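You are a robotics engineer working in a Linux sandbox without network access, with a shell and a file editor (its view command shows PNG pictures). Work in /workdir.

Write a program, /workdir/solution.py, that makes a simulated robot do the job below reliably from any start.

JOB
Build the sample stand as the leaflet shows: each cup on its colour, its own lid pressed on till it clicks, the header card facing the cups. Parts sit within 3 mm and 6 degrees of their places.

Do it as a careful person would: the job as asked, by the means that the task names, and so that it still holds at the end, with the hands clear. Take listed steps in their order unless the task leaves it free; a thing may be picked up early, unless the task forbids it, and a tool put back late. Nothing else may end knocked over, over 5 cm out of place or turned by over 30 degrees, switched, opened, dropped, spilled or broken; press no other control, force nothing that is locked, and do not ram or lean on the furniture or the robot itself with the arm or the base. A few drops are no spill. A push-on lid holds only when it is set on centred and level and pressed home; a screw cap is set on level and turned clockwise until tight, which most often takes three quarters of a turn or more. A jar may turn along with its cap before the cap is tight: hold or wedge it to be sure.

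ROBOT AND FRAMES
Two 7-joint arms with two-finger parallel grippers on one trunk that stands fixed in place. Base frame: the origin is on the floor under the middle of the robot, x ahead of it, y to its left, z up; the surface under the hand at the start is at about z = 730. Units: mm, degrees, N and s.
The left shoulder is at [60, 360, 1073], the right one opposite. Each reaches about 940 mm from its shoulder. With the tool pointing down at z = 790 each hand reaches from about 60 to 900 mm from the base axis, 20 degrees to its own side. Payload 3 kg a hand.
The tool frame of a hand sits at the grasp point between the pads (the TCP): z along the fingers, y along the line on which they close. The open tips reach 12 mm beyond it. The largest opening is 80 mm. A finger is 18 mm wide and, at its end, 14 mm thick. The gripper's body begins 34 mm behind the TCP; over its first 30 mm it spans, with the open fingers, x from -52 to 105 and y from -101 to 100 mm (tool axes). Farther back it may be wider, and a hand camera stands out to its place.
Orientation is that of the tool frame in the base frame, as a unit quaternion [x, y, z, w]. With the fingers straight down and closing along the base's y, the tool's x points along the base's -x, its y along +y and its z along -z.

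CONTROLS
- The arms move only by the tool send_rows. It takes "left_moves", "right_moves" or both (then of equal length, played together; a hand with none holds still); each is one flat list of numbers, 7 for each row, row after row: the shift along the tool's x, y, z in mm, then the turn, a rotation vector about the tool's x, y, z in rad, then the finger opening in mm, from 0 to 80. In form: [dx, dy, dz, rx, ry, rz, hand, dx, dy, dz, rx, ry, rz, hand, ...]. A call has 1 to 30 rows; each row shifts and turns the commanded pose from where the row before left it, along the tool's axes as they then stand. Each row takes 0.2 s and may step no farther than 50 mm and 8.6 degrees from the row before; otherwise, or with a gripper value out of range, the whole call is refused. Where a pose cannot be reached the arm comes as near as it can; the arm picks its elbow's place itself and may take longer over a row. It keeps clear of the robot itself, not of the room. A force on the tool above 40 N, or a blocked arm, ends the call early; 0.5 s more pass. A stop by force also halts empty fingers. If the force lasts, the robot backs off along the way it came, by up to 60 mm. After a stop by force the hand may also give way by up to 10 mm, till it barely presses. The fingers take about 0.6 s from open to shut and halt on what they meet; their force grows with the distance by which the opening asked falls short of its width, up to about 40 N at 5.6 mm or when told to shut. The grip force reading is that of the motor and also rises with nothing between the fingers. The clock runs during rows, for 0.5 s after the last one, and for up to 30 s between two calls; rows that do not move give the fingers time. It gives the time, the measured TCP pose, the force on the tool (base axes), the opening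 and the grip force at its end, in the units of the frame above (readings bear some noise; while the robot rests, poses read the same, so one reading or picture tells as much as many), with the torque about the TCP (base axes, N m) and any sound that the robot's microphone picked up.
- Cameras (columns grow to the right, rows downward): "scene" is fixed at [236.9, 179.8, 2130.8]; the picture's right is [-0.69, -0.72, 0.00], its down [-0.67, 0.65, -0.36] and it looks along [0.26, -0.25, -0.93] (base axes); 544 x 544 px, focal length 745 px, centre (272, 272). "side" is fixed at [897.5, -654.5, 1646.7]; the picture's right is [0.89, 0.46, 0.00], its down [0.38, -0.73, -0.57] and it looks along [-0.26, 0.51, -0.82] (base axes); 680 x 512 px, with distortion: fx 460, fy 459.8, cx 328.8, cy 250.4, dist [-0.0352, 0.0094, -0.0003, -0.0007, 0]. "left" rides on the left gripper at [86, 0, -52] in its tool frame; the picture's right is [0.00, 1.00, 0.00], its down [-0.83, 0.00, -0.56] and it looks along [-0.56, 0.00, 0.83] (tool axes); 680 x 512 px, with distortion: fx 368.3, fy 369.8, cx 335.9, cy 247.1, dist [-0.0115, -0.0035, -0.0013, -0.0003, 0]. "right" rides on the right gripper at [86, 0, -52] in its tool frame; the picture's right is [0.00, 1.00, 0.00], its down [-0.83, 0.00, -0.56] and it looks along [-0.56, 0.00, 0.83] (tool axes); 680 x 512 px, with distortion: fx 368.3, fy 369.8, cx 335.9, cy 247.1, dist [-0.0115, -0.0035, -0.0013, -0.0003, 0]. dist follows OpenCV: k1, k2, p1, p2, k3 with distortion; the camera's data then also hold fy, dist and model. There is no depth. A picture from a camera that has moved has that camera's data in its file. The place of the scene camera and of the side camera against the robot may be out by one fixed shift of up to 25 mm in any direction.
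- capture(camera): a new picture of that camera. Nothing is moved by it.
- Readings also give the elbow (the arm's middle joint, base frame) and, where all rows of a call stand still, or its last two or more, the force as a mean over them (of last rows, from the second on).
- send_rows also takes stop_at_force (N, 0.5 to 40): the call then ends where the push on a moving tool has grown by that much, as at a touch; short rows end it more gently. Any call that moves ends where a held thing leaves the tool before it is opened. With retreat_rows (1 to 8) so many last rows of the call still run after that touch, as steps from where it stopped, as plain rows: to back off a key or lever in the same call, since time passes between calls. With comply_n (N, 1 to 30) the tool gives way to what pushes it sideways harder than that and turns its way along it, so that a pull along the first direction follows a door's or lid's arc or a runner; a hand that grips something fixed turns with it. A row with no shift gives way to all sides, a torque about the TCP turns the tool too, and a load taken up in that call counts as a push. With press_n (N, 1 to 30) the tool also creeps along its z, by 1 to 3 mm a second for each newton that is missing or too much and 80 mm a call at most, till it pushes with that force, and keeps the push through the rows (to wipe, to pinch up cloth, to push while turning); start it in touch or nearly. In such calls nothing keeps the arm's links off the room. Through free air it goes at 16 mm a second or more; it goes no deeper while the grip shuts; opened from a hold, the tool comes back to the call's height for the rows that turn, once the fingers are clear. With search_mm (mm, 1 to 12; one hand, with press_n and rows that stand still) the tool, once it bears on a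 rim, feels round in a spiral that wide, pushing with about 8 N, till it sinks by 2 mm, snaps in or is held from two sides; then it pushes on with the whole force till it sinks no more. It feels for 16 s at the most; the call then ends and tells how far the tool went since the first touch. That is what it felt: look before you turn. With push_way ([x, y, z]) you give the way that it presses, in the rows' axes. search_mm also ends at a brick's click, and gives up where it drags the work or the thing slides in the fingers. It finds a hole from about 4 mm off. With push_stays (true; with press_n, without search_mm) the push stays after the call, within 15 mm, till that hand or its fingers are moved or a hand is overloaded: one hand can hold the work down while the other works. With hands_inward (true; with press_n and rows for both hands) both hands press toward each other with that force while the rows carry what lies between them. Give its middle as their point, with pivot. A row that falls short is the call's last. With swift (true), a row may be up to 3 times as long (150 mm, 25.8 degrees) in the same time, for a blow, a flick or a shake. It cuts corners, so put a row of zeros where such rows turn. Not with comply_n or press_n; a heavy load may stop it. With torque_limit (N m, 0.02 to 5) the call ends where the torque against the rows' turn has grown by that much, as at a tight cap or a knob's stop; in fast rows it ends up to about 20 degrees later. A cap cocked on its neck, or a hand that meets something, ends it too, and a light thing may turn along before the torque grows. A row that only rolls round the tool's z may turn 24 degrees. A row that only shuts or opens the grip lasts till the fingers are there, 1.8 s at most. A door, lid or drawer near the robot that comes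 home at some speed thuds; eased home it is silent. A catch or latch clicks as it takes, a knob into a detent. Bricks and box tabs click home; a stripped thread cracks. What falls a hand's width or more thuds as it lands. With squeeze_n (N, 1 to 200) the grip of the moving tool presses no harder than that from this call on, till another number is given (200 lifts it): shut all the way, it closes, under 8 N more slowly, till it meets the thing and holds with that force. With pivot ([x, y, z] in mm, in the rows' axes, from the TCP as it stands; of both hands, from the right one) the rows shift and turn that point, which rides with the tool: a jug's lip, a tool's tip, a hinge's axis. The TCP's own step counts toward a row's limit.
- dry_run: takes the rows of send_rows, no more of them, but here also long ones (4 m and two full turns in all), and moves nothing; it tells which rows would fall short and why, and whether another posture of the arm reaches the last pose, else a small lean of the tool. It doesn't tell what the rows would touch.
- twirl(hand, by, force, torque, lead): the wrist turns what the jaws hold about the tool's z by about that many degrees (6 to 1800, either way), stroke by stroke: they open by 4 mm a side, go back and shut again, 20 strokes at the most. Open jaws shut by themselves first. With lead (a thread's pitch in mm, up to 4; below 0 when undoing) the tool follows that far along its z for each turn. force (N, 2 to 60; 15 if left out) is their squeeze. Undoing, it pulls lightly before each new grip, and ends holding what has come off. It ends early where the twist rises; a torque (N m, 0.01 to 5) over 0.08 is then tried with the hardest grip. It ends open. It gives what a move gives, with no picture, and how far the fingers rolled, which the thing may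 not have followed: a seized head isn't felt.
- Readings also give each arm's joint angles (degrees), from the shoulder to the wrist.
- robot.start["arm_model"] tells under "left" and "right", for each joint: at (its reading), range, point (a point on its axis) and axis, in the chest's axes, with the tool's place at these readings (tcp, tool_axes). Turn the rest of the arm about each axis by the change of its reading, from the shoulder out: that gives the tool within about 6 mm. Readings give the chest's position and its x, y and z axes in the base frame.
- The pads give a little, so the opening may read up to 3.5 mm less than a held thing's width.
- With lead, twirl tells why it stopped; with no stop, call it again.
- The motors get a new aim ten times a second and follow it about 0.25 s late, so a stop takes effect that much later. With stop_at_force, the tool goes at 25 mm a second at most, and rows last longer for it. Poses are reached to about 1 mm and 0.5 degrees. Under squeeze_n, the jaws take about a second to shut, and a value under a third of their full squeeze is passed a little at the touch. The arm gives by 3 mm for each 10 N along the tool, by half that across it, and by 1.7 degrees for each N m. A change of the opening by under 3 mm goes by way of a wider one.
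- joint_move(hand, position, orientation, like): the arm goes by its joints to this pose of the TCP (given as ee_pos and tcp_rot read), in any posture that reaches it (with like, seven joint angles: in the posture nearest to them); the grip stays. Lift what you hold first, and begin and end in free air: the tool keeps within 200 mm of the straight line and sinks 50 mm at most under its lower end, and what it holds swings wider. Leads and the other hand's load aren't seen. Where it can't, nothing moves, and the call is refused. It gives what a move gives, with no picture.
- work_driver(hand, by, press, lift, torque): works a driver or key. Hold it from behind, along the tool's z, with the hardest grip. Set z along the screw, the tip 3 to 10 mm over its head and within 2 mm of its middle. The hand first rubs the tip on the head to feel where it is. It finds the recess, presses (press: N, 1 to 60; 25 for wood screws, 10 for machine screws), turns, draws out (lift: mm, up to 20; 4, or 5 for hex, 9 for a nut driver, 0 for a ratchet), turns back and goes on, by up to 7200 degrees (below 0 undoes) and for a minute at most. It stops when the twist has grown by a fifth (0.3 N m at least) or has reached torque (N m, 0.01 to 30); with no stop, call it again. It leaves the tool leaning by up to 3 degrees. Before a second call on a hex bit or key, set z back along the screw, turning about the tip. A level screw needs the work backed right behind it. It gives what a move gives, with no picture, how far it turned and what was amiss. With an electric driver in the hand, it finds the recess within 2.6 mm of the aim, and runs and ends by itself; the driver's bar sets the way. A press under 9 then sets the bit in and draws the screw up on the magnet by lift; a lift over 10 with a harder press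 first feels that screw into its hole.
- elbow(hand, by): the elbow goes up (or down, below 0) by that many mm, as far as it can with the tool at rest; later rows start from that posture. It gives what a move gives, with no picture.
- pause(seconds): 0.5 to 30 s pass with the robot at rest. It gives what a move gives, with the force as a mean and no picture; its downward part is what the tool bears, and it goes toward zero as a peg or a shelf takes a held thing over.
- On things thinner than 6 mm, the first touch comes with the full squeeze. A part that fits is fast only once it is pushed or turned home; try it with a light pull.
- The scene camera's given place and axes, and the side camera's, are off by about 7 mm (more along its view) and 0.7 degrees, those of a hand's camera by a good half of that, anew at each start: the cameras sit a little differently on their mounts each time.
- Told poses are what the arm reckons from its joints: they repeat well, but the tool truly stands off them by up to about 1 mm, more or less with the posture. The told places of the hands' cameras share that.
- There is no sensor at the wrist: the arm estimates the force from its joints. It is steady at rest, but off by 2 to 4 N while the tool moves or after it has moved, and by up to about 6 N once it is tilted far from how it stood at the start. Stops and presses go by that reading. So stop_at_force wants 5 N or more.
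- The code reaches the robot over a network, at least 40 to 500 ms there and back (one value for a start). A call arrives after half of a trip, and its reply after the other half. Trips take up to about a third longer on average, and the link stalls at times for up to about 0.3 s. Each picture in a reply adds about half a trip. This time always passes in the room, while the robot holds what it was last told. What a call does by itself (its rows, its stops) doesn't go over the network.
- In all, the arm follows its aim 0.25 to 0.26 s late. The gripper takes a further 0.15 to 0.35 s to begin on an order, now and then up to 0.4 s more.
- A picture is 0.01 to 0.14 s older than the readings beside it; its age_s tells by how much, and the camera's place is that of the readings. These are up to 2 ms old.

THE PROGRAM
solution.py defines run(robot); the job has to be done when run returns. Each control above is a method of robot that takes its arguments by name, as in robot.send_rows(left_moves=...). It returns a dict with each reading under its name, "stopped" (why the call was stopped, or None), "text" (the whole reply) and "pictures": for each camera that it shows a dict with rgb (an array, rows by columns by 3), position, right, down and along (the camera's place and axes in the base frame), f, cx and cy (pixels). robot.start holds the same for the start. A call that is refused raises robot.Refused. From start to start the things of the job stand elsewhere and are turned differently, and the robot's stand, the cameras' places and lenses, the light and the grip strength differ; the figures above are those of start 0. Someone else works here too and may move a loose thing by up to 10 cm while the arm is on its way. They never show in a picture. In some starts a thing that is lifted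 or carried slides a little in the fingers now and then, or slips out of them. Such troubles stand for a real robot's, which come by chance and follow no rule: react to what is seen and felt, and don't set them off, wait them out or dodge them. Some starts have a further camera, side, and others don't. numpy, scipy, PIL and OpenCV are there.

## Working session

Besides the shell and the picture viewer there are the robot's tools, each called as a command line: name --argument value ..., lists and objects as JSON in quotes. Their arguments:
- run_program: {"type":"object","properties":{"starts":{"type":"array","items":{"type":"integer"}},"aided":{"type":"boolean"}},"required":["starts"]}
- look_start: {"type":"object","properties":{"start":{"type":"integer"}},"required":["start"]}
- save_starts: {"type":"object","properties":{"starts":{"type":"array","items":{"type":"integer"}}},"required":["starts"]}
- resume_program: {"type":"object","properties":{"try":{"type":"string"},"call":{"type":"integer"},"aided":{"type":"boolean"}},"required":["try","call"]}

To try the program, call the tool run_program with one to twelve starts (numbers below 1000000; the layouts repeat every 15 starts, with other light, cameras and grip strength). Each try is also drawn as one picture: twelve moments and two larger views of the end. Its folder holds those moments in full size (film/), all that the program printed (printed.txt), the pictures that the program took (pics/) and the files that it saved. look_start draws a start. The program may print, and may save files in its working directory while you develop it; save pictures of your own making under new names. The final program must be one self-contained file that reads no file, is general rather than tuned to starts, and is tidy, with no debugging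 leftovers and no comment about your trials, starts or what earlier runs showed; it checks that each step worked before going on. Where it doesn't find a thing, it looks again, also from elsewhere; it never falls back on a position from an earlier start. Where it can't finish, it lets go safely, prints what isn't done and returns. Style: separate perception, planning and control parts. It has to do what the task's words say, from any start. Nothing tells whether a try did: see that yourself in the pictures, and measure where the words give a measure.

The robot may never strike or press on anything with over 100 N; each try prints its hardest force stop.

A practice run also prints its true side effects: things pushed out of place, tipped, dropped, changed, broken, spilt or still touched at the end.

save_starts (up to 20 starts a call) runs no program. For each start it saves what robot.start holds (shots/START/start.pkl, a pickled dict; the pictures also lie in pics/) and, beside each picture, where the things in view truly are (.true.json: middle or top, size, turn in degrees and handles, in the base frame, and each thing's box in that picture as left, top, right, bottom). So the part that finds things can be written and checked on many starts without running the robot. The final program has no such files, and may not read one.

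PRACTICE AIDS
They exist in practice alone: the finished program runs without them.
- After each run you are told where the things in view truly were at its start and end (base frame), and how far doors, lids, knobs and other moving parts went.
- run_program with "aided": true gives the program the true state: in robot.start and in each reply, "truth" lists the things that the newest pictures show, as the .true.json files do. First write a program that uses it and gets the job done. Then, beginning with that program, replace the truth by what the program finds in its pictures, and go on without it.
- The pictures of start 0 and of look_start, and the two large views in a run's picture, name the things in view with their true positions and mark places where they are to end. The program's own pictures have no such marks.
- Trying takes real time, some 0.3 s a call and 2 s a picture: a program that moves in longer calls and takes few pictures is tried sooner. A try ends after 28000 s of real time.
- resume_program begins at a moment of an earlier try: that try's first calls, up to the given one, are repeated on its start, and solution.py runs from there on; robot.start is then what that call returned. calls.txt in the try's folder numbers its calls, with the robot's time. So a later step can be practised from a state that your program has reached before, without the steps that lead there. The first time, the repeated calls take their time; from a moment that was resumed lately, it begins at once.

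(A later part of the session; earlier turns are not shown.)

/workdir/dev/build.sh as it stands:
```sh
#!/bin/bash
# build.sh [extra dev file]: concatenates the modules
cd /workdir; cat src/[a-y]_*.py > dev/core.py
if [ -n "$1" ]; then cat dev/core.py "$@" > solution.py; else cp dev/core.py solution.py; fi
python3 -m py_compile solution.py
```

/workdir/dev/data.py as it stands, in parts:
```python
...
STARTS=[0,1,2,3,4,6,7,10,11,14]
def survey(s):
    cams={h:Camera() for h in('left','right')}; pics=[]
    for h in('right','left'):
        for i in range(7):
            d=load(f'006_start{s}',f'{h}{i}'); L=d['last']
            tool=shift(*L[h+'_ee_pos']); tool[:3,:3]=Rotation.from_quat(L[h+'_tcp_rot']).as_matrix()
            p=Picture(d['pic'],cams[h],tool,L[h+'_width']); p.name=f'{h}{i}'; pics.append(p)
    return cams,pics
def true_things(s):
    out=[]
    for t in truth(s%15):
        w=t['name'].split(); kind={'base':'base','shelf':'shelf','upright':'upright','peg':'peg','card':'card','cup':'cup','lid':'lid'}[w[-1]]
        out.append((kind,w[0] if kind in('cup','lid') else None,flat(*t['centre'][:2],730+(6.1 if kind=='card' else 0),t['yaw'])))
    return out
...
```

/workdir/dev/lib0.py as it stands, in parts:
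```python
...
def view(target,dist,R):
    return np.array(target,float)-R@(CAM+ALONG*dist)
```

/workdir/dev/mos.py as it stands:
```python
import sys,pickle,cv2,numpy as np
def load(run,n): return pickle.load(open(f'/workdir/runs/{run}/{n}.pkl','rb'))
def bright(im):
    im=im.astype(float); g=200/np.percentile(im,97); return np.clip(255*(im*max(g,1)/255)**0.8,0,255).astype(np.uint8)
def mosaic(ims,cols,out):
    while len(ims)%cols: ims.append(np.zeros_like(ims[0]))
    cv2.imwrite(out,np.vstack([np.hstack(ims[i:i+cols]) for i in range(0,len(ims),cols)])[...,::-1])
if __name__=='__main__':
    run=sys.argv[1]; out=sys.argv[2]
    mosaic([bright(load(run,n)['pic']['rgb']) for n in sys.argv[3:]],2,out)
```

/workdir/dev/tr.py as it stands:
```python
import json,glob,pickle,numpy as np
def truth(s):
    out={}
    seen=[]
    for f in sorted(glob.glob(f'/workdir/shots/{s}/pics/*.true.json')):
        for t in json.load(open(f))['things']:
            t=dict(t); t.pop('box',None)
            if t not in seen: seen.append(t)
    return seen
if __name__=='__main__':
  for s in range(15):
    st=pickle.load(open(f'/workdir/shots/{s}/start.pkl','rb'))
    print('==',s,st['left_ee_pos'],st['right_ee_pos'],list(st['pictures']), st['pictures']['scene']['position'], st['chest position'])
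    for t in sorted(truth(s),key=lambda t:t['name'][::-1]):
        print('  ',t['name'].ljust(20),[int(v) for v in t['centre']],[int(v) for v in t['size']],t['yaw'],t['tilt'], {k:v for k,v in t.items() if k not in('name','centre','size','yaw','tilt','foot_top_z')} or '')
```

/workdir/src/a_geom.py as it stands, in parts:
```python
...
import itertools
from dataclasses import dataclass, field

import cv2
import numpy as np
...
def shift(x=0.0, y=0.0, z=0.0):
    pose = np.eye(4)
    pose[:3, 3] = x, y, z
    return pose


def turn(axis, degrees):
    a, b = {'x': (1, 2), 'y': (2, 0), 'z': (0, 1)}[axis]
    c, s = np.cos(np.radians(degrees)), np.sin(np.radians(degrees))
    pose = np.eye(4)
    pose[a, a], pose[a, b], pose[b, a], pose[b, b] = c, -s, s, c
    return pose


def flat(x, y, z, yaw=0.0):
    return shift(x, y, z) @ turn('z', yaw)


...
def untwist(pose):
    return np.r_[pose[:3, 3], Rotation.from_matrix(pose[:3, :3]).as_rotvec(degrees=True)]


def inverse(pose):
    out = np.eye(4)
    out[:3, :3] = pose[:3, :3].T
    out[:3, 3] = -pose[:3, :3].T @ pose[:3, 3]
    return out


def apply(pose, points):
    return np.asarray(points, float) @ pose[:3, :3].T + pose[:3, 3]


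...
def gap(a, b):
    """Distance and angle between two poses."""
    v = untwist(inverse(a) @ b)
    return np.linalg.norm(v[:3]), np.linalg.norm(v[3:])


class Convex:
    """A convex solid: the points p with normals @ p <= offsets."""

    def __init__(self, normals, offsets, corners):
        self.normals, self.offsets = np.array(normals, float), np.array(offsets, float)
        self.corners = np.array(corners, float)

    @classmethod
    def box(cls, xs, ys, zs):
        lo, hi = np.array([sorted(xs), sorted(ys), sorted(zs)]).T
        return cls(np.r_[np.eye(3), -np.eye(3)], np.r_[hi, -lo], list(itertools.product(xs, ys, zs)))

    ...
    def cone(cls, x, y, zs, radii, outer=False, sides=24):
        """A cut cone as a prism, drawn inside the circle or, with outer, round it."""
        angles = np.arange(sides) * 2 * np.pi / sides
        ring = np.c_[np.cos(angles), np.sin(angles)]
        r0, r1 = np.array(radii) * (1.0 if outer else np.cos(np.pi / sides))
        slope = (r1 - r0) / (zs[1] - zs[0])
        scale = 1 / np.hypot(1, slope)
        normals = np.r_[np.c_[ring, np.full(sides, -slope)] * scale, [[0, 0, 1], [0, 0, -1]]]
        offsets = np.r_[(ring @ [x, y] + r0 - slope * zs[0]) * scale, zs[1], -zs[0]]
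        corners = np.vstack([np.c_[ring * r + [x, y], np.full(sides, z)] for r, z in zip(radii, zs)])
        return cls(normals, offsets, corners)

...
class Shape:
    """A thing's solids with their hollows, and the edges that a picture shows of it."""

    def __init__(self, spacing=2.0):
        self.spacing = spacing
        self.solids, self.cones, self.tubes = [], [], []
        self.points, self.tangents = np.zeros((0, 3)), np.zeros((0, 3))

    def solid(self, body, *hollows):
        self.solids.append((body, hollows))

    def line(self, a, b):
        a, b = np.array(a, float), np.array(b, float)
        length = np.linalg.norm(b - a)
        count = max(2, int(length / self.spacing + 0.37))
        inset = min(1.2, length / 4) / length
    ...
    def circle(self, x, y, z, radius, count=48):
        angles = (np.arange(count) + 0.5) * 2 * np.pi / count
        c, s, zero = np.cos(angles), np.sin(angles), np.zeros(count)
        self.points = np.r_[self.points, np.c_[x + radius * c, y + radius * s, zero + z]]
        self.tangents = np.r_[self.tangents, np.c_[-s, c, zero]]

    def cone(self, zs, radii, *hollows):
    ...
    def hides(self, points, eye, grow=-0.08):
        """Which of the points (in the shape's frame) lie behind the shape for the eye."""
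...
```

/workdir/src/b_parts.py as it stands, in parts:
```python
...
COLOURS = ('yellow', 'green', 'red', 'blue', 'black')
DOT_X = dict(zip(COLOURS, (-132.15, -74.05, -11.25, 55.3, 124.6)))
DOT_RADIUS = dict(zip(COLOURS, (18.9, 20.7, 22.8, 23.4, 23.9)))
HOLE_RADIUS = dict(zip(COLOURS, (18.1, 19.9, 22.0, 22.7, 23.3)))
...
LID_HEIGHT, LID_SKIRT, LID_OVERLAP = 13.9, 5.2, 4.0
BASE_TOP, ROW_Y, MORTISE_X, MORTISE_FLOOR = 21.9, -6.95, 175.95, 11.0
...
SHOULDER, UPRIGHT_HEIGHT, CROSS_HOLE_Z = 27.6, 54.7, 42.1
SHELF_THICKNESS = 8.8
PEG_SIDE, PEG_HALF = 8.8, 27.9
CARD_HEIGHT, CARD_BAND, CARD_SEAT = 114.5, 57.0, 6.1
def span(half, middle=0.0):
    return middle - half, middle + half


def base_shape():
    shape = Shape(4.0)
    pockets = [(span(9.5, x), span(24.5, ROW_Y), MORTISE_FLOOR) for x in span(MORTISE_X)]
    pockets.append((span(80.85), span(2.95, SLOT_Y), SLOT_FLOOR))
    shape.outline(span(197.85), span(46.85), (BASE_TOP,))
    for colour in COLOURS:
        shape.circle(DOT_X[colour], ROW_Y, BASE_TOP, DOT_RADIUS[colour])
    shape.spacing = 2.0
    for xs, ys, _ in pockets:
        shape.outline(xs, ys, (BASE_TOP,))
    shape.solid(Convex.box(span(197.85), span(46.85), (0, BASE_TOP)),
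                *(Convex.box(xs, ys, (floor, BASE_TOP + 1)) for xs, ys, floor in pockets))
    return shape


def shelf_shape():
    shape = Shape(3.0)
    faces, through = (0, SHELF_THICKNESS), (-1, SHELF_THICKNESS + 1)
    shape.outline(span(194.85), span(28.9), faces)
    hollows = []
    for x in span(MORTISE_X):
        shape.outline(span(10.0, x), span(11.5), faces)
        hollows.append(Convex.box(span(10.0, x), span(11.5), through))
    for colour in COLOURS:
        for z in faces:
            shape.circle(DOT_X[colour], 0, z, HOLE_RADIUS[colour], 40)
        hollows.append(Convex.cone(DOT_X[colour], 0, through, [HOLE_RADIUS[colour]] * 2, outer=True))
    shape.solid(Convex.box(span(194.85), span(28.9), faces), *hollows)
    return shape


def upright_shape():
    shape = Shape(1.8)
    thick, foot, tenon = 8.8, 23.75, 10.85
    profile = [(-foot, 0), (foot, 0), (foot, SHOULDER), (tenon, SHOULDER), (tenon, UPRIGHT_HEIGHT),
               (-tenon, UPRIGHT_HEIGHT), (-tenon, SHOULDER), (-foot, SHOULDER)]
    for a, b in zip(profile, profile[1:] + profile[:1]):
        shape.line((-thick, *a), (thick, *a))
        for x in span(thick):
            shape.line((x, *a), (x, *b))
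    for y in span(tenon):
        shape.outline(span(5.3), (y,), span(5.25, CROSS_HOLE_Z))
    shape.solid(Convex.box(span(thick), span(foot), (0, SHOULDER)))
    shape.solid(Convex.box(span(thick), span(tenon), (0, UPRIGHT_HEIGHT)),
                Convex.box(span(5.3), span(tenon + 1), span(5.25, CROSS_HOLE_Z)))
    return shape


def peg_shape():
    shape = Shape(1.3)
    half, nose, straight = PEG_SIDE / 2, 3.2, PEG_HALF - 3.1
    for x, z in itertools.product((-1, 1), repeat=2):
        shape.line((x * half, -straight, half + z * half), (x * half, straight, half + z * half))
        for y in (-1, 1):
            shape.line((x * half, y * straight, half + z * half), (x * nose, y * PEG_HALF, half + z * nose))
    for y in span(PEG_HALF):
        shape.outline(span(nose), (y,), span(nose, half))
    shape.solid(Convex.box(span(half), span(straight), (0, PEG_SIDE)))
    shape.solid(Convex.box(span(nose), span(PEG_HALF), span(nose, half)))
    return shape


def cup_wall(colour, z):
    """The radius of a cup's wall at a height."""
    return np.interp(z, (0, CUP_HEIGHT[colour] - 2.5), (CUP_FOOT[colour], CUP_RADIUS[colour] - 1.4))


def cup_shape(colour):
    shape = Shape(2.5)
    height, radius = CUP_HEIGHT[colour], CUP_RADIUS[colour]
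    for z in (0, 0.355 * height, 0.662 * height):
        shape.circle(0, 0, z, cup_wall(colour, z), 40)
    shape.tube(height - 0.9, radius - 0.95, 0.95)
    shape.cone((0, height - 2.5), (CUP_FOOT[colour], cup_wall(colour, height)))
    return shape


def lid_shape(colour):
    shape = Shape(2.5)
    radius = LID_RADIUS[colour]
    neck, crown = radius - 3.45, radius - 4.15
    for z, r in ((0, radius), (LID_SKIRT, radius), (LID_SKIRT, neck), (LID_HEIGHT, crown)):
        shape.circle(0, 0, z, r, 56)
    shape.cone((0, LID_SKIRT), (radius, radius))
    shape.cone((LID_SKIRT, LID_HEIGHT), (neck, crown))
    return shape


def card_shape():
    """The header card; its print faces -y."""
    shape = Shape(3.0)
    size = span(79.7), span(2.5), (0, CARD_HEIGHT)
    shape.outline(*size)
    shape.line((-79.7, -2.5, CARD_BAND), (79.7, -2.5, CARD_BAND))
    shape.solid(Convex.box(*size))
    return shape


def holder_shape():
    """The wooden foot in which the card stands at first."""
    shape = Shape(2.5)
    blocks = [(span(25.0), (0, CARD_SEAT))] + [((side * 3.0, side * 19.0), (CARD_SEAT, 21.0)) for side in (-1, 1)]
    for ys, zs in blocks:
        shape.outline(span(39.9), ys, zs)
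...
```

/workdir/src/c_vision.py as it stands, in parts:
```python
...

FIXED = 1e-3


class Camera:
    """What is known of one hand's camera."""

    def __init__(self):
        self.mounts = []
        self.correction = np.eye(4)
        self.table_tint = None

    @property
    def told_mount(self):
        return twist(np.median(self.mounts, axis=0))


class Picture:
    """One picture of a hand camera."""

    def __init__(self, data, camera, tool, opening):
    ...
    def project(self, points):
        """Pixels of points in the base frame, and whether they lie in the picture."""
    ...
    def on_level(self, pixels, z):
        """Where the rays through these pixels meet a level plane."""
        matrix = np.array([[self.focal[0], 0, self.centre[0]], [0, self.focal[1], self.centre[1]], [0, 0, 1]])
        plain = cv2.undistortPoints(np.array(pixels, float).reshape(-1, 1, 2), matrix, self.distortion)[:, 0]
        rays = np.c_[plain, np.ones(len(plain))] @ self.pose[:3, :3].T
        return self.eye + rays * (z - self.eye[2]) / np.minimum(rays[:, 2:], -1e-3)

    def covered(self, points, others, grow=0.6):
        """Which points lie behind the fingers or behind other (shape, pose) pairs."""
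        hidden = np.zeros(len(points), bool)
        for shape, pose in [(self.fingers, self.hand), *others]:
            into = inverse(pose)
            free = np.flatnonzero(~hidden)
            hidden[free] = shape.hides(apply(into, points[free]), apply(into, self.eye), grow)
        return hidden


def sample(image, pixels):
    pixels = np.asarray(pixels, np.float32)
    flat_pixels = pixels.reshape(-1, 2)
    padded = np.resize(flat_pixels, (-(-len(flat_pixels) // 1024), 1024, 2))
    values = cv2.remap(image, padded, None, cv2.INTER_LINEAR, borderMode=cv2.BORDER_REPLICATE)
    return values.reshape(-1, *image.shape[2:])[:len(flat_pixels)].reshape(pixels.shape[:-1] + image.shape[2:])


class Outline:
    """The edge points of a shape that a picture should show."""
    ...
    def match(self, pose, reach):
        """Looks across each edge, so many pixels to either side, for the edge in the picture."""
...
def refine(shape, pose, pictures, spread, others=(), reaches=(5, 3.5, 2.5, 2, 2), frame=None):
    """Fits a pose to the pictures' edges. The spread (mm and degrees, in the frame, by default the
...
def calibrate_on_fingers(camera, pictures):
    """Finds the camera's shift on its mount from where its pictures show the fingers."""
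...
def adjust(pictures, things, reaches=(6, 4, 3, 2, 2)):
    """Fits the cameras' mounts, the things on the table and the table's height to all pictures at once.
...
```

View /workdir/dev/a.png

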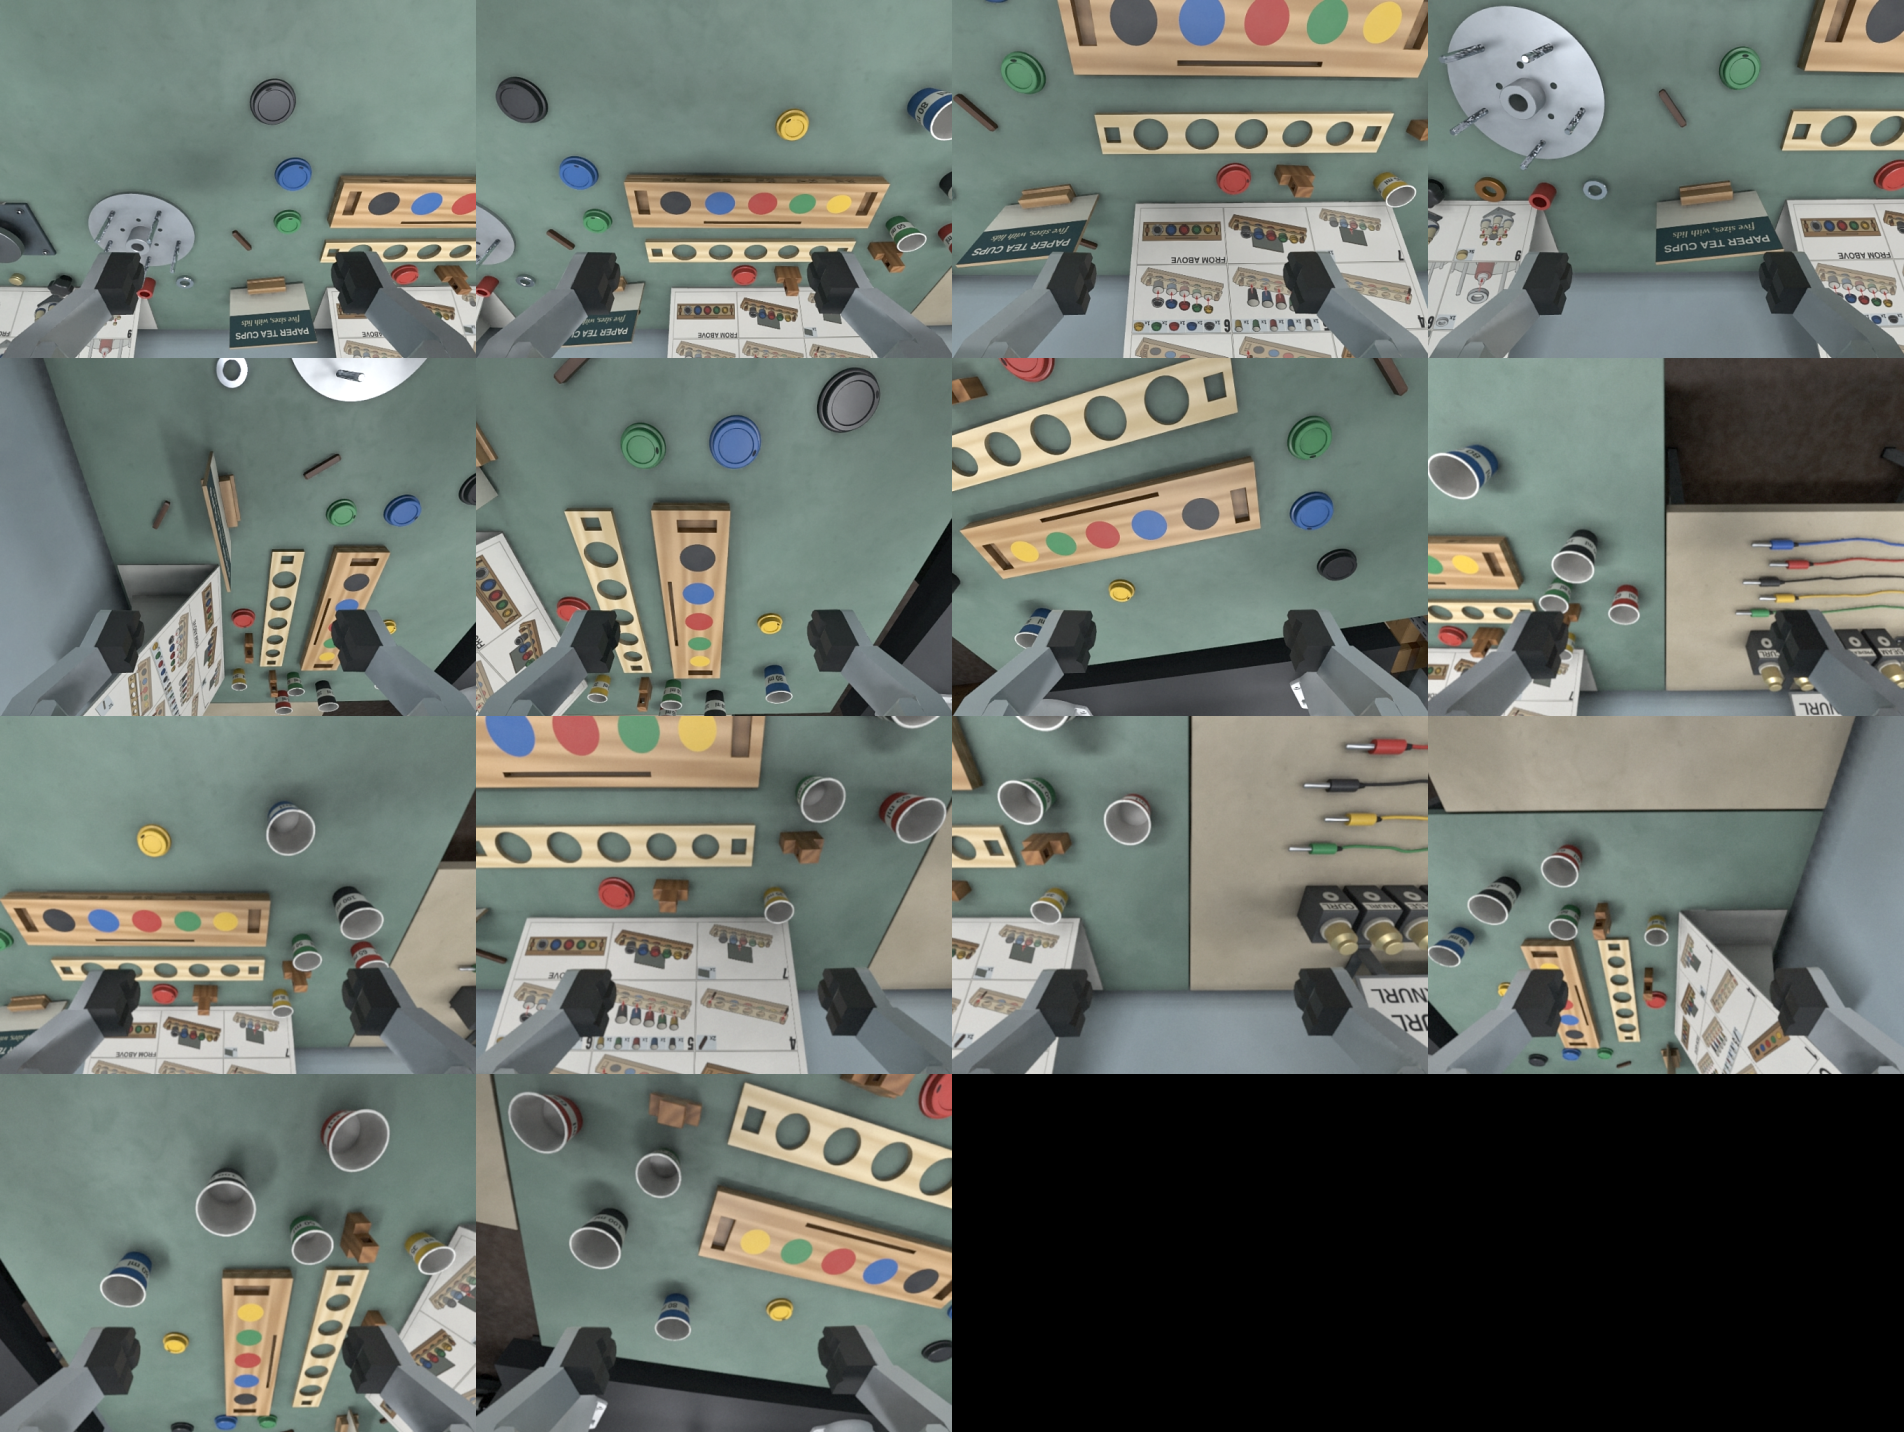

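```bash
cd /workdir/dev; cat colstat.py | head -40; python3 - <<'E'
from data import *
for s in (0,6,11,14):
    cams,pics=survey(s); row=[]
    for p in pics:
        g=np.array([(x,y,730.) for x in range(370,830,12) for y in range(-400,400,12)])
        u,ok=p.project(g); v=sample(p.smooth,u[ok])
        row.append(int(np.median(v.mean(1))))
    print(s,row)
import glob
for f in sorted(glob.glob('/workdir/runs/004_start8/*.pkl'))[:40]:
    d=pickle.load(open(f,'rb')); im=d['pic']['rgb'].astype(float)
    a=np.log((im[...,0]+4)/(im[...,1]+4)); m=(a<-0.1)&(a>-0.3)
    print(os.path.basename(f)[:-4],int(np.median(im[m].mean(1))),int(im.mean()),end='; ')
E
```

```text
from data import *
import time
S={}
for s in STARTS:
    cams,pics=survey(s); t=time.time()
    for c in cams.values(): calibrate_on_fingers(c,[p for p in pics if p.camera is c][:3])
    print(s,[c.correction[:3,3] for c in cams.values()],'grain',round(pics[0].grain,1),round(pics[7].grain,1),round(time.time()-t,1),end=' ')
    for p in pics:
        g=np.c_[grid(230,12)[:,0]+600,grid(230,12)[:,1]*1.8,np.full(len(grid(230,12)),730)]
        px,ok=p.project(g); ok&=~p.covered(g,[])
        L=np.log(cv2.GaussianBlur(p.smooth,(0,0),1)+4); F=np.dstack([L[...,0]-L[...,1],L[...,2]-L[...,1],np.log(np.exp(L).mean(2))])
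        tb=np.median(sample(F,px[ok]),0)
        if p.name in('left1','right1'): print(tb,end=' ')
        def add(k,pose,pts):
            X=apply(pose,pts); px,ok=p.project(X); ok&=~p.covered(X,[],3)&(np.linalg.norm(X-p.eye,axis=1)<480)
            if ok.any(): S.setdefault(k,[]).append(np.median(sample(F,px[ok]),0)-tb)
        S.setdefault('table',[]).extend(sample(F,px[ok])[::20]-tb)
        for kind,c,T in true_things(s):
            e=apply(inverse(T),p.eye); d=e[:2]/np.linalg.norm(e[:2])
            if kind=='base':
                add('base',T,[[x,-38,22] for x in range(-150,150,30)])
                for c in COLOURS: add('dot'+c,T,[[DOT_X[c],-7,22]])
            if kind=='shelf': add('shelf',T,[[x,0,9] for x in(-103,-44,22,90)])
            if kind=='upright': add('uptop',T,[[0,0,55]]); add('upside',T,[[9*np.sign(e[0]),0,20]])
            if kind=='peg': add('peg',T,[[0,y,9] for y in(-10,0,10)])
            if kind=='lid': add('lid'+c,T,[[0,0,13]])
            if kind=='cup':
                add('cupin',T,[[0,0,CUP_HEIGHT[c]]]); a=np.arange(12)*.52; add('rim',T,np.c_[np.cos(a)*(CUP_RADIUS[c]-1),np.sin(a)*(CUP_RADIUS[c]-1),0*a+CUP_HEIGHT[c]-.5])
                if np.linalg.norm(e[:2])>.55*e[2]: add('cup'+c,T,[[*(d*cup_wall(c,8)),8]])
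            if kind=='card' and e[1]<-100: add('teal',T,[[x,-2.5,z] for x in(-70,70) for z in(65,108)]); add('pale',T,[[x,-2.5,35] for x in(-50,0,50)]); add('holder',T,[[0,-11,15]])
    print()
for k,v in S.items(): print(k.ljust(10),len(v),*[np.percentile(np.array(v)[:,i],[4,25,50,75,96]) for i in range(3)])
0 [87, 94, 83, 80, 86, 91, 81, 90, 84, 80, 85, 88, 87, 83]
6 [77, 76, 74, 72, 70, 73, 76, 72, 75, 65, 69, 70, 76, 79]
11 [99, 105, 90, 93, 91, 90, 99, 95, 99, 90, 90, 105, 103, 99]
14 [90, 93, 83, 90, 86, 77, 87, 110, 101, 89, 105, 102, 104, 104]
base_l0 68 73; base_l1 78 81; base_l2 65 66; base_l3 78 73; base_l4 74 73; base_l5 75 84; base_l6 83 89; base_l7 74 77; base_l8 56 72; base_r0 64 67; base_r1 73 70; base_r2 74 69; base_r3 76 69; base_r4 68 66; base_r5 64 73; card_0 58 63; card_1 60 66; card_2 59 61; closed 65 75; cupb_0 71 70; cupg_0 74 75; cupg_1 69 74; cupk_0 76 69; cupy_0 76 81; hand0 84 86; hand1 85 88; hand2 88 86; hand3 81 80; lidb_0 60 56; lidb_1 52 62; lidg_0 60 57; lidk_0 56 53; lidr_0 55 54; lidy_0 54 53; peg_0 47 54; shelf_l0 53 65; shelf_l1 66 79; shelf_r0 63 70; up_0 77 75; up_1 78 76; 
```

```bash
cd /workdir; python3 - <<'E'
import re
p='src/a_geom.py'; s=open(p).read()
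s=s.replace('''    """A thing's solids with their hollows, and the edges that a picture shows of it."""

    def __init__(self, spacing=2.0):
        self.spacing = spacing
        self.solids, self.cones, self.tubes = [], [], []
        self.points, self.tangents = np.zeros((0, 3)), np.zeros((0, 3))
''','''    """A thing's solids with their hollows, and the edges and colours that a picture shows of it."""

    def __init__(self, spacing=2.0, period=360):
        self.spacing, self.period = spacing, period
        self.solids, self.cones, self.tubes, self.patches, self.marks = [], [], [], [], []
        self.points, self.tangents = np.zeros((0, 3)), np.zeros((0, 3))

    def paint(self, tint, spots, wanted=True):
        """Spots that show this tint or, if it is not wanted, anything else."""
        self.patches.append((tint, np.array(list(spots), float), wanted))

    def mark(self, tint, point, area):
        """A patch of colour by which the thing can be picked out."""
        self.marks.append((tint, np.array(point, float), area))
''')
s=s.replace('''class Convex:
''','''def ring(radius, z, count, x=0.0, y=0.0):
    angles = np.arange(count) * 2 * np.pi / count
    return np.c_[x + radius * np.cos(angles), y + radius * np.sin(angles), np.full(count, z)]


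def lattice(xs, ys, zs):
    return np.array(list(itertools.product(xs, ys, zs)), float)


class Convex:
''')
s=s.replace('''np.r_[hi, -lo], list(itertools.product(xs, ys, zs)))''','''np.r_[hi, -lo], lattice(xs, ys, zs))''')
s=s.replace('''        angles = np.arange(sides) * 2 * np.pi / sides
        ring = np.c_[np.cos(angles), np.sin(angles)]
''','''        around = ring(1, 0, sides)[:, :2]
''').replace("np.c_[ring, np.full(sides, -slope)]","np.c_[around, np.full(sides, -slope)]").replace("(ring @ [x, y]","(around @ [x, y]")
s=s.replace("np.vstack([np.c_[ring * r + [x, y], np.full(sides, z)] for r, z in zip(radii, zs)])","np.vstack([ring(r, z, sides, x, y) for r, z in zip(radii, zs)])")
s=s.replace('''        angles = (np.arange(count) + 0.5) * 2 * np.pi / count
        c, s, zero = np.cos(angles), np.sin(angles), np.zeros(count)
        self.points = np.r_[self.points, np.c_[x + radius * c, y + radius * s, zero + z]]
        self.tangents = np.r_[self.tangents, np.c_[-s, c, zero]]
''','''        self.points = np.r_[self.points, ring(radius, z, count, x, y)]
        self.tangents = np.r_[self.tangents, np.cross([0, 0, 1], ring(1, 0, count))]
''')
open(p,'w').write(s)

p='src/b_parts.py'; s=open(p).read()
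s=s.replace('''        shape.circle(DOT_X[colour], ROW_Y, BASE_TOP, DOT_RADIUS[colour])
''','''        shape.circle(DOT_X[colour], ROW_Y, BASE_TOP, DOT_RADIUS[colour])
        shape.paint(colour, ring(DOT_RADIUS[colour] - 5, BASE_TOP, 8, DOT_X[colour], ROW_Y))
        if colour != 'black':
            shape.mark(colour, (DOT_X[colour], ROW_Y, BASE_TOP), np.pi * DOT_RADIUS[colour] ** 2)
    shape.paint('wood', lattice(range(-180, 181, 30), (-39, 25, 42), [BASE_TOP]))
''')
s=s.replace('''outer=True))
    shape.solid(Convex.box(span(194.85), span(28.9), faces), *hollows)
''','''outer=True))
        shape.mark('table', (DOT_X[colour], 0, SHELF_THICKNESS / 2), 0.9 * np.pi * HOLE_RADIUS[colour] ** 2)
    shape.solid(Convex.box(span(194.85), span(28.9), faces), *hollows)
    webs = [-157, -104, -44, 22, 90, 157]
    shape.paint('shelf', lattice(webs, (-24, -12, 0, 12, 24), [SHELF_THICKNESS]))
    shape.paint('shelf', lattice(span(184), span(21), [SHELF_THICKNESS]))
    shape.paint('shelf', np.vstack([ring(HOLE_RADIUS[c] - 6, 6, 6, DOT_X[c]) for c in COLOURS]), False)
    shape.paint('shelf', np.r_[lattice(webs, span(37), [0]), lattice(span(205), (-15, 0, 15), [0])], False)
''')
s=s.replace("shape = Shape(1.8)","shape = Shape(1.8, 180)").replace('''span(5.25, CROSS_HOLE_Z)))
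    return shape
''','''span(5.25, CROSS_HOLE_Z)))
    shape.paint('wood', lattice(span(6.5), (-21, -15, 15, 21), [SHOULDER]))
    shape.paint('wood', lattice(span(6.5), (-8, 0, 8), [UPRIGHT_HEIGHT]))
    shape.paint('wood', np.r_[lattice(span(thick), (-20, 0, 20), [5]), lattice(span(6), span(foot), [5])])
    shape.paint('wood', np.r_[lattice(span(14), (-20, 0, 20), [0]), lattice(span(6), span(29), [0])], False)
    shape.mark('wood', (0, 0, 25), 1700)
    return shape
''')
s=s.replace("shape = Shape(1.3)","shape = Shape(1.3, 180)").replace('''span(nose, half)))
    return shape
''','''span(nose, half)))
    shape.paint('peg', lattice(span(2), range(-24, 25, 6), [PEG_SIDE]))
    shape.paint('peg', np.r_[lattice(span(10), (-24, -12, 0, 12, 24), [0]), lattice(span(2), span(34), [0])], False)
    shape.mark('peg', (0, 0, half), 620)
    return shape
''')
s=s.replace('''def cup_shape(colour):
    shape = Shape(2.5)''','''def cup_shape(colour):
    shape = Shape(2.5, 0)''').replace('''cup_wall(colour, height)))
    return shape
''','''cup_wall(colour, height)))
    shape.paint('paper', np.r_[ring(radius - 3.5, height, 16), ring(radius / 2, height, 6)])
    shape.paint(colour, ring(cup_wall(colour, 0.18 * height) + 0.3, 0.18 * height, 16))
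    shape.paint('paper', ring(radius + 8, 0, 16), False)
    shape.mark('paper', (0, 0, height - 2), np.pi * radius ** 2)
    return shape
''')
s=s.replace('''def lid_shape(colour):
    shape = Shape(2.5)''','''def lid_shape(colour):
    shape = Shape(2.5, 0)''').replace('''(neck, crown))
    return shape
''','''(neck, crown))
    shape.paint(colour, np.r_[ring(crown - 1.5, LID_HEIGHT, 16), ring(crown / 2, LID_HEIGHT, 6)])
    shape.paint(colour, ring(radius + 5, 0, 16), False)
    shape.mark(colour, (0, 0, LID_HEIGHT / 2), np.pi * radius ** 2)
    return shape
''')
s=s.replace('''    shape.solid(Convex.box(*size))
    return shape
''','''    shape.solid(Convex.box(*size))
    shape.paint('teal', lattice(range(-75, 76, 25), [-2.5], (CARD_BAND + 4, CARD_HEIGHT - 4)))
    shape.paint('pale', lattice(range(-75, 76, 25), [-2.5], (CARD_BAND - 5, 34)))
    shape.paint('teal', lattice(span(87), [-2.5], (65, 85, 105)), False)
    shape.paint('wood', lattice((-34, -17, 0, 17, 34), (-15, -8), [21 - CARD_SEAT]))
    shape.mark('teal', (0, -2.5, (CARD_BAND + CARD_HEIGHT) / 2), 11000)
    shape.mark('wood', (0, -14, 10), 3000)
    return shape
''')
s+='''

@dataclass(eq=False)
class Thing:
    """A part with the pose at which it was last seen, or None while that is not known."""
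    kind: str
    shape: Shape
    colour: str = ''
    pose: np.ndarray = None
    seat: np.ndarray = None

    def __post_init__(self):
        corners = self.shape.corners()
        self.centre = (corners.min(0) + corners.max(0)) / 2
        self.radius = np.linalg.norm(corners - self.centre, axis=1).max()

    def __str__(self):
        return f'{self.colour} {self.kind}'.strip()

    @property
    def middle(self):
        return apply(self.pose, self.centre)
'''
open(p,'w').write(s)

p='src/c_vision.py'; s=open(p).read()
s=s.replace('''FIXED = 1e-3
''','''FIXED = 1e-3

# Ranges of log(red / green), log(blue / green) and log(brightness), each less that of the table's mat.
TINTS = {
    'table': ((-0.08, 0.08), (-0.08, 0.08), (-1.1, 0.5)),
    'wood': ((0.29, 0.70), (-0.50, -0.13), (-1.7, 1.0)),
    'shelf': ((0.16, 0.36), (-0.26, -0.03), (0.1, 1.3)),
    'peg': ((0.20, 0.64), (-0.14, 0.12), (-1.7, 0.1)),
    'paper': ((0.09, 0.27), (-0.03, 0.14), (-1.0, 1.3)),
    'pale': ((0.09, 0.27), (-0.10, 0.06), (-0.5, 1.3)),
    'teal': ((-0.40, -0.06), (0.03, 0.30), (-2.0, -0.3)),
    'yellow': ((0.15, 0.60), (-2.00, -0.48), (-1.7, 1.3)),
    'green': ((-1.00, -0.16), (-0.80, -0.11), (-2.0, 0.8)),
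    'red': ((0.70, 2.00), (-0.35, 0.25), (-2.0, 0.8)),
    'blue': ((-1.00, -0.08), (0.33, 1.20), (-2.0, 0.8)),
    'black': ((0.02, 0.27), (0.03, 0.26), (-3.0, -0.2)),
}
BIT = {tint: 1 << index for index, tint in enumerate(TINTS)}
''')
s=s.replace('''    def covered(self, points, others''','''    @cached_property
    def hues(self):
        red, green, blue = cv2.split(cv2.GaussianBlur(self.smooth, (0, 0), 1.0) + 4)
        return np.log(np.dstack([red / green, blue / green, (red + green + blue) / 3]))

    @cached_property
    def tints(self):
        """For each pixel, one bit for each tint that it may be."""
        hues = self.hues - self.camera.table_tint.astype(np.float32)
        bits = np.zeros(self.rgb.shape[:2], np.uint16)
        for tint, ranges in TINTS.items():
            bits[cv2.inRange(hues, *np.array(ranges).T) > 0] |= BIT[tint]
        return bits

    def silhouette(self, pairs):
        """The pixels that these (shape, pose) pairs take up."""
        mask = np.zeros(self.rgb.shape[:2], np.uint8)
        for shape, pose in pairs:
            for body, _ in shape.solids:
                corners = apply(pose, body.corners)
                if apply(inverse(self.pose), corners)[:, 2].max() > 20:
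                    cv2.fillConvexPoly(mask, cv2.convexHull(self.project(corners)[0].round().astype(np.int32)), 1)
        return cv2.dilate(mask, np.ones((5, 5), np.uint8)) > 0

    def covered(self, points, others''')
s=s.replace('''def sample(image, pixels):''','''def lookup(image, pixels):
    columns, rows = (np.clip(pixels[..., i].round().astype(int), 0, image.shape[1 - i] - 1) for i in (0, 1))
    return image[rows, columns]


def sample(image, pixels):''')
open(p,'w').write(s)
p='src/a_geom.py'; s=open(p).read()
s=s.replace("from dataclasses import dataclass, field\n","from dataclasses import dataclass\nfrom functools import cached_property\n")
open(p,'w').write(s)
E
cat > src/d_detect.py <<'E'


# ======================================================================================
# Perception: finding the parts
# ======================================================================================

WORK_AREA = np.array([[270, -640], [1000, 640]])
ON_TABLE = (4, 4, FIXED, FIXED, FIXED, 5)


def learn_table_tint(camera, pictures, level):
    """The mat is the commonest colour in the middle of the table."""
    spots = lattice(range(370, 830, 12), range(-400, 400, 12), [level])
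    hues = []
    for picture in pictures:
        pixels, inside = picture.project(spots)
        hues.append(sample(picture.hues, pixels[inside]))
    hues = np.vstack(hues)
    tint = np.median(hues, axis=0)
    for width in (0.12, 0.06, 0.04):
        tint = np.median(hues[np.abs(hues - tint)[:, :2].max(1) < width], axis=0)
    camera.table_tint = tint


def paint_match(picture, shape, poses, blind, occlusion=False):
    """For each pose and each of the shape's patches: the shares of its spots that are seen with the
    right and with a wrong colour."""
    poses = np.asarray(poses)
    right, wrong = [], []
    for tint, spots, wanted in shape.patches:
        if occlusion:
            spots = spots[~shape.hides(spots, apply(inverse(poses[0]), picture.eye), -0.4)]
        pixels, seen = picture.project(spots @ poses[:, :3, :3].transpose(0, 2, 1) + poses[:, None, :3, 3])
        seen &= ~lookup(blind, pixels)
        agrees = (lookup(picture.tints, pixels) & BIT[tint] > 0) == wanted
        right.append((seen & agrees).sum(1) / max(len(spots), 3))
        wrong.append((seen & ~agrees).sum(1) / max(len(spots), 3))
    return np.transpose(right), np.transpose(wrong)


def paint_score(picture, shape, poses, blind, occlusion=False):
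    right, wrong = paint_match(picture, shape, poses, blind, occlusion)
    return (right - wrong).mean(1)


def blobs(picture, tint, blind, level):
    """The middles and areas, on a level plane, of the picture's patches of one tint."""
    mask = ((picture.tints & BIT[tint] > 0) & ~blind).astype(np.uint8)
    mask = cv2.morphologyEx(mask, cv2.MORPH_OPEN, np.ones((3, 3), np.uint8))
    mask = cv2.morphologyEx(mask, cv2.MORPH_CLOSE, np.ones((3, 3), np.uint8))
    for contour in cv2.findContours(mask, cv2.RETR_LIST, cv2.CHAIN_APPROX_SIMPLE)[0]:
        if cv2.contourArea(contour) > 70:
            moments = cv2.moments(cv2.convexHull(picture.on_level(contour, level)[:, :2].astype(np.float32)))
            middle = np.array([moments['m10'], moments['m01']]) / max(moments['m00'], 1.0)
            if np.all((middle > WORK_AREA[0]) & (middle < WORK_AREA[1])):
                yield middle, moments['m00']


def guesses(thing, views, level, count):
    """The poses on the table at which patches of colour suggest the thing, the likeliest first."""
    shape, found = thing.shape, []
    turns = np.array([turn('z', yaw) for yaw in np.arange(0, max(shape.period, 1), min(15, 350 / thing.radius))])
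    for picture, blind in views:
        patches = {}
        for tint, point, area in shape.marks:
            if (tint, point[2]) not in patches:
                patches[tint, point[2]] = list(blobs(picture, tint, blind, level + point[2]))
            for middle, size in patches[tint, point[2]]:
                if 0.35 < size / area < 2.6:
                    poses = shift(*middle, level) @ turns @ shift(*-point[:2])
                    scores = paint_score(picture, shape, poses, blind)
                    found.append((scores.max(), poses[scores.argmax()]))
    rated = []
    for _, pose in sorted(found, key=lambda guess: -guess[0])[:40]:
        rated.append((sum(max(0.0, paint_score(p, shape, [pose], blind)[0]) ** 2 for p, blind in views), pose))
    kept = []
    for _, pose in sorted(rated, key=lambda guess: -guess[0]):
        if all(gap(pose, other)[0] > 18 or (shape.period == 360 and gap(pose, other)[1] > 90) for other in kept):
            kept.append(pose)
    return kept[:count]


def centre_on_paint(thing, pose, views):
    """Moves a pose over the table to where the thing's colours agree best with the pictures."""
    views = [(p, blind) for p, blind in views if paint_match(p, thing.shape, [pose], blind)[0].mean() > 0.2]
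    for step in (4.0, 1.5):
        yaws = np.arange(-2, 3) * min(3 * step, 60 * step / thing.radius) if thing.shape.period else [0]
        moves = sorted(lattice(step * np.arange(-2, 3), step * np.arange(-2, 3), yaws), key=np.linalg.norm)
        poses = [pose @ flat(x, y, 0, yaw) for x, y, yaw in moves]
        scores = np.zeros(len(poses))
        for picture, blind in views:
            scores += np.maximum(paint_score(picture, thing.shape, poses, blind, True), 0) ** 2
        pose = poses[scores.argmax()]
    return pose


def evidence(thing, pose, picture, blind, others):
    """How much of the thing a picture should show at this pose, and how well colours and edges agree."""
    right, wrong = (shares[0] for shares in paint_match(picture, thing.shape, [pose], blind, True))
    seen = right + wrong
    if seen.mean() < 0.3:
        return 0.0, 0.0, 0.0
    outline = Outline(picture, thing.shape, pose, others)
    if len(outline) < 20:
        return 0.0, 0.0, 0.0
    agreement = right[seen > 0.2] / seen[seen > 0.2]
    return seen.mean(), (agreement.mean() + agreement.min()) / 2, outline.match(pose, 2.5).hit.mean()


def blind_spots(picture, things, itself=None):
    known = [(t.shape, t.pose) for t in things if t is not itself and t.pose is not None]
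    return picture.silhouette([(picture.fingers, picture.hand), *known])


def candidates(thing, pictures, things, level, count=4):
    """(support, pose) for the places on the table where the pictures show the thing, the best first."""
    views = [(picture, blind_spots(picture, things, thing)) for picture in pictures]
    others = [(t.shape, t.pose) for t in things if t is not thing and t.pose is not None]
    rated = []
    for pose in guesses(thing, views, level, count):
        pose = centre_on_paint(thing, pose, views)
        clear = [(p, blind) for p, blind in views if paint_score(p, thing.shape, [pose], blind, True)[0] > 0.15]
        clear.sort(key=lambda view: np.linalg.norm(view[0].eye - pose[:3, 3]))
        if clear:
            near = [picture for picture, _ in clear[:4]]
            pose = refine(thing.shape, pose, near, ON_TABLE, others).pose
            shown = np.array([evidence(thing, pose, p, blind, others) for p, blind in clear[:4]])
            rated.append((shown, pose))
    return rated
E
dev/build.sh; cd dev; cat > t1.py <<'E'
from data import *
import time,sys
for s in STARTS[:int(sys.argv[1])]:
    cams,pics=survey(s); t=time.time()
    for c in cams.values():
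        P=[p for p in pics if p.camera is c]; calibrate_on_fingers(c,P[:3]); learn_table_tint(c,P,730)
    print(s,[c.correction[:3,3] for c in cams.values()],[c.table_tint for c in cams.values()],round(time.time()-t,1))
    base=Thing('base',base_shape()); T=[x for x in true_things(s) if x[0]=='base'][0][2]
    for shown,pose in candidates(base,pics,[],730,2): print(' base',untwist(inverse(T)@pose)[[0,1,5]],shown.ravel())
    base.pose=candidates(base,pics,[],730,1)[0][1]; print(round(time.time()-t,1))
    dz=adjust(pics,[base],(10,8,6,4,3,2))
    print(' adj',round(dz,2),[untwist(c.correction) for c in cams.values()],untwist(inverse(T)@base.pose),round(time.time()-t,1))
E
python3 t1.py 10
```

```text
0 [array([-2.2, -0.6,  3.2]), array([-2.2, -2. ,  8.8])] [array([-0.17, -0.07,  4.49], dtype=float32), array([-0.27,  0.  ,  4.5 ], dtype=float32)] 2.8
 base [-1.75 -1.19  0.49] [0.86 1.   0.35 1.   1.   0.65 1.   0.93 0.8  0.5  0.82 0.25]
 base [  84.44 -275.31 -102.72] [0.45 0.33 0.08]
6.2
 adj -0.3 [array([-1.72, -0.68,  3.22, -0.02,  0.  ,  0.48]), array([-1.71, -1.3 ,  8.57,  0.39, -0.28,  0.24])] [-0.5   0.11 -0.3   0.    0.    0.28] 7.2
1 [array([ 0.2, -3.4, -0.6]), array([ 5. , -0.4, -3.4])] [array([-0.11, -0.22,  4.59], dtype=float32), array([-0.05, -0.24,  4.47], dtype=float32)] 2.5
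 base [-0.54 -1.05 -0.17] [0.88 1.   0.93 1.   0.93 0.3  0.61 1.   0.4  1.   1.   0.93]
5.3
 adj -0.21 [array([-0.45, -3.51, -0.49, -0.15,  0.1 , -0.23]), array([ 5.47, -0.11, -3.33,  0.06, -0.06,  0.48])] [-0.12  0.04 -0.21 -0.   -0.    0.03] 5.8
2 [array([-1.8,  2.2,  7. ]), array([-3.4,  0.8,  2.4])] [array([-0.14, -0.13,  4.47], dtype=float32), array([-0.21, -0.09,  4.43], dtype=float32)] 2.5
 base [-1.56 -0.82  0.07] [0.63 1.   0.87 1.   0.84 0.59 0.43 0.74 0.63 1.   1.   0.9 ]
5.3
 adj -0.77 [array([-1.4 ,  2.36,  6.87,  0.13, -0.27, -0.05]), array([-4.  ,  1.42,  2.41,  0.3 ,  0.4 ,  0.32])] [-0.77 -1.07 -0.77 -0.    0.    0.07] 5.7
3 [array([-3.2,  0. ,  7.6]), array([1.2, 1.6, 6.2])] [array([-0.17, -0.13,  4.69], dtype=float32), array([-0.13, -0.15,  4.61], dtype=float32)] 2.9
 base [-1.14  0.86  0.32] [0.98 0.93 0.96 0.98 1.   0.72 1.   0.93 0.77 0.99 0.85 0.81]
 base [-222.18 -100.93  127.5 ] [0.45 0.25 0.16]
6.3
 adj -0.15 [array([-3.39,  0.5 ,  7.66,  0.2 , -0.07, -0.02]), array([ 1.18,  1.67,  6.32, -0.08,  0.06,  0.17])] [-0.48  0.93 -0.15 -0.    0.    0.34] 6.8
4 [array([  3.4,   4. , -12.8]), array([3.4, 0.4, 2.4])] [array([-0.15, -0.1 ,  4.41], dtype=float32), array([-0.18, -0.1 ,  4.39], dtype=float32)] 2.4
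 base [-1.28  0.12 -0.2 ] [0.   0.   0.   1.   1.   0.76 1.   0.93 0.53 1.   1.   0.9 ]
 base [214.51  58.42  89.84] [0. 0. 0.]
5.0
 adj -0.1 [array([  3.91,   3.78, -14.19,  -0.03,  -0.06,   0.2 ]), array([ 2.84,  0.76,  2.18,  0.23,  0.28, -0.14])] [-0.45 -0.36 -0.1   0.    0.   -0.31] 5.4
6 [array([-2.8,  0.8,  3.2]), array([-1.4, -1.8, -5. ])] [array([-0.18, -0.07,  4.35], dtype=float32), array([-0.19, -0.08,  4.36], dtype=float32)] 2.9
 base [-0.7   0.76  0.85] [0.88 0.92 0.16 0.5  1.   0.66 1.   1.   0.32 0.98 1.   1.  ]
5.8
 adj -0.94 [array([-2.2 ,  0.87,  3.02,  0.08, -0.09,  0.27]), array([-2.1 , -1.86, -4.74, -0.24,  0.43, -0.02])] [-0.07 -0.16 -0.94  0.   -0.    0.52] 6.3
7 [array([ 1.2, -0.6, -0.8]), array([-4.4,  0.2, -0.4])] [array([-0.15, -0.13,  4.44], dtype=float32), array([-0.1 , -0.15,  4.62], dtype=float32)] 2.4
 base [-0.31  0.08 -0.08] [1.   1.   0.96 1.   0.81 0.24 0.99 1.   1.   0.97 1.   0.99]
 base [-281.98  191.39   63.49] [0.4  0.31 0.11]
5.3
 adj -0.52 [array([ 0.97, -0.21, -0.72,  0.12, -0.01,  0.02]), array([-4.13, -0.04, -0.34, -0.26,  0.01,  0.2 ])] [-0.1   0.75 -0.52  0.   -0.   -0.17] 5.8
10 [array([-0.2, -1.6,  4.8]), array([ 2.2, -0.6,  2. ])] [array([-0.12, -0.15,  4.45], dtype=float32), array([-0.12, -0.16,  4.48], dtype=float32)] 3.4
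 base [-0.38 -0.9   0.66] [1.   1.   0.34 0.99 1.   0.35 1.   1.   0.82 0.94 0.76 0.37]
 base [-292.17 -196.8   -24.4 ] [0.5  0.25 0.27]
6.0
 adj -0.05 [array([-0.13, -1.92,  4.9 , -0.19, -0.1 ,  0.09]), array([ 2.54, -0.88,  2.31, -0.27, -0.08,  0.03])] [-0.43 -0.41 -0.05 -0.   -0.    0.14] 6.4
11 [array([-1.4,  0.2,  3.8]), array([ 0.8, -2.2, 10.4])] [array([-0.06, -0.13,  4.65], dtype=float32), array([-0.21, -0.05,  4.6 ], dtype=float32)] 4.1
 base [-0.04  0.4   0.32] [1.   1.   0.91 1.   0.85 0.24 1.   1.   0.93 0.84 1.   0.95]
8.3
 adj -0.47 [array([-1.43, -0.  ,  3.87, -0.08, -0.03, -0.08]), array([ 0.77, -1.85, 10.26,  0.11,  0.15,  0.17])] [-0.34  0.18 -0.47 -0.    0.    0.17] 8.7
14 [array([ 2. , -1. , -2.4]), array([ 0. , -2.8,  5.6])] [array([-0.14, -0.14,  4.67], dtype=float32), array([-0.17, -0.13,  4.5 ], dtype=float32)] 2.8
 base [ 0.78 -0.13 -0.49] [0.96 1.   0.74 0.87 1.   0.5  1.   0.85 0.54 0.99 0.93 0.35]
5.2
 adj -0.2 [array([ 1.54, -0.83, -2.4 ,  0.09,  0.09, -0.31]), array([-0.85, -2.86,  5.57,  0.14,  0.41, -0.05])] [ 0.2 -0.5 -0.2 -0.   0.  -0.3] 5.7
```

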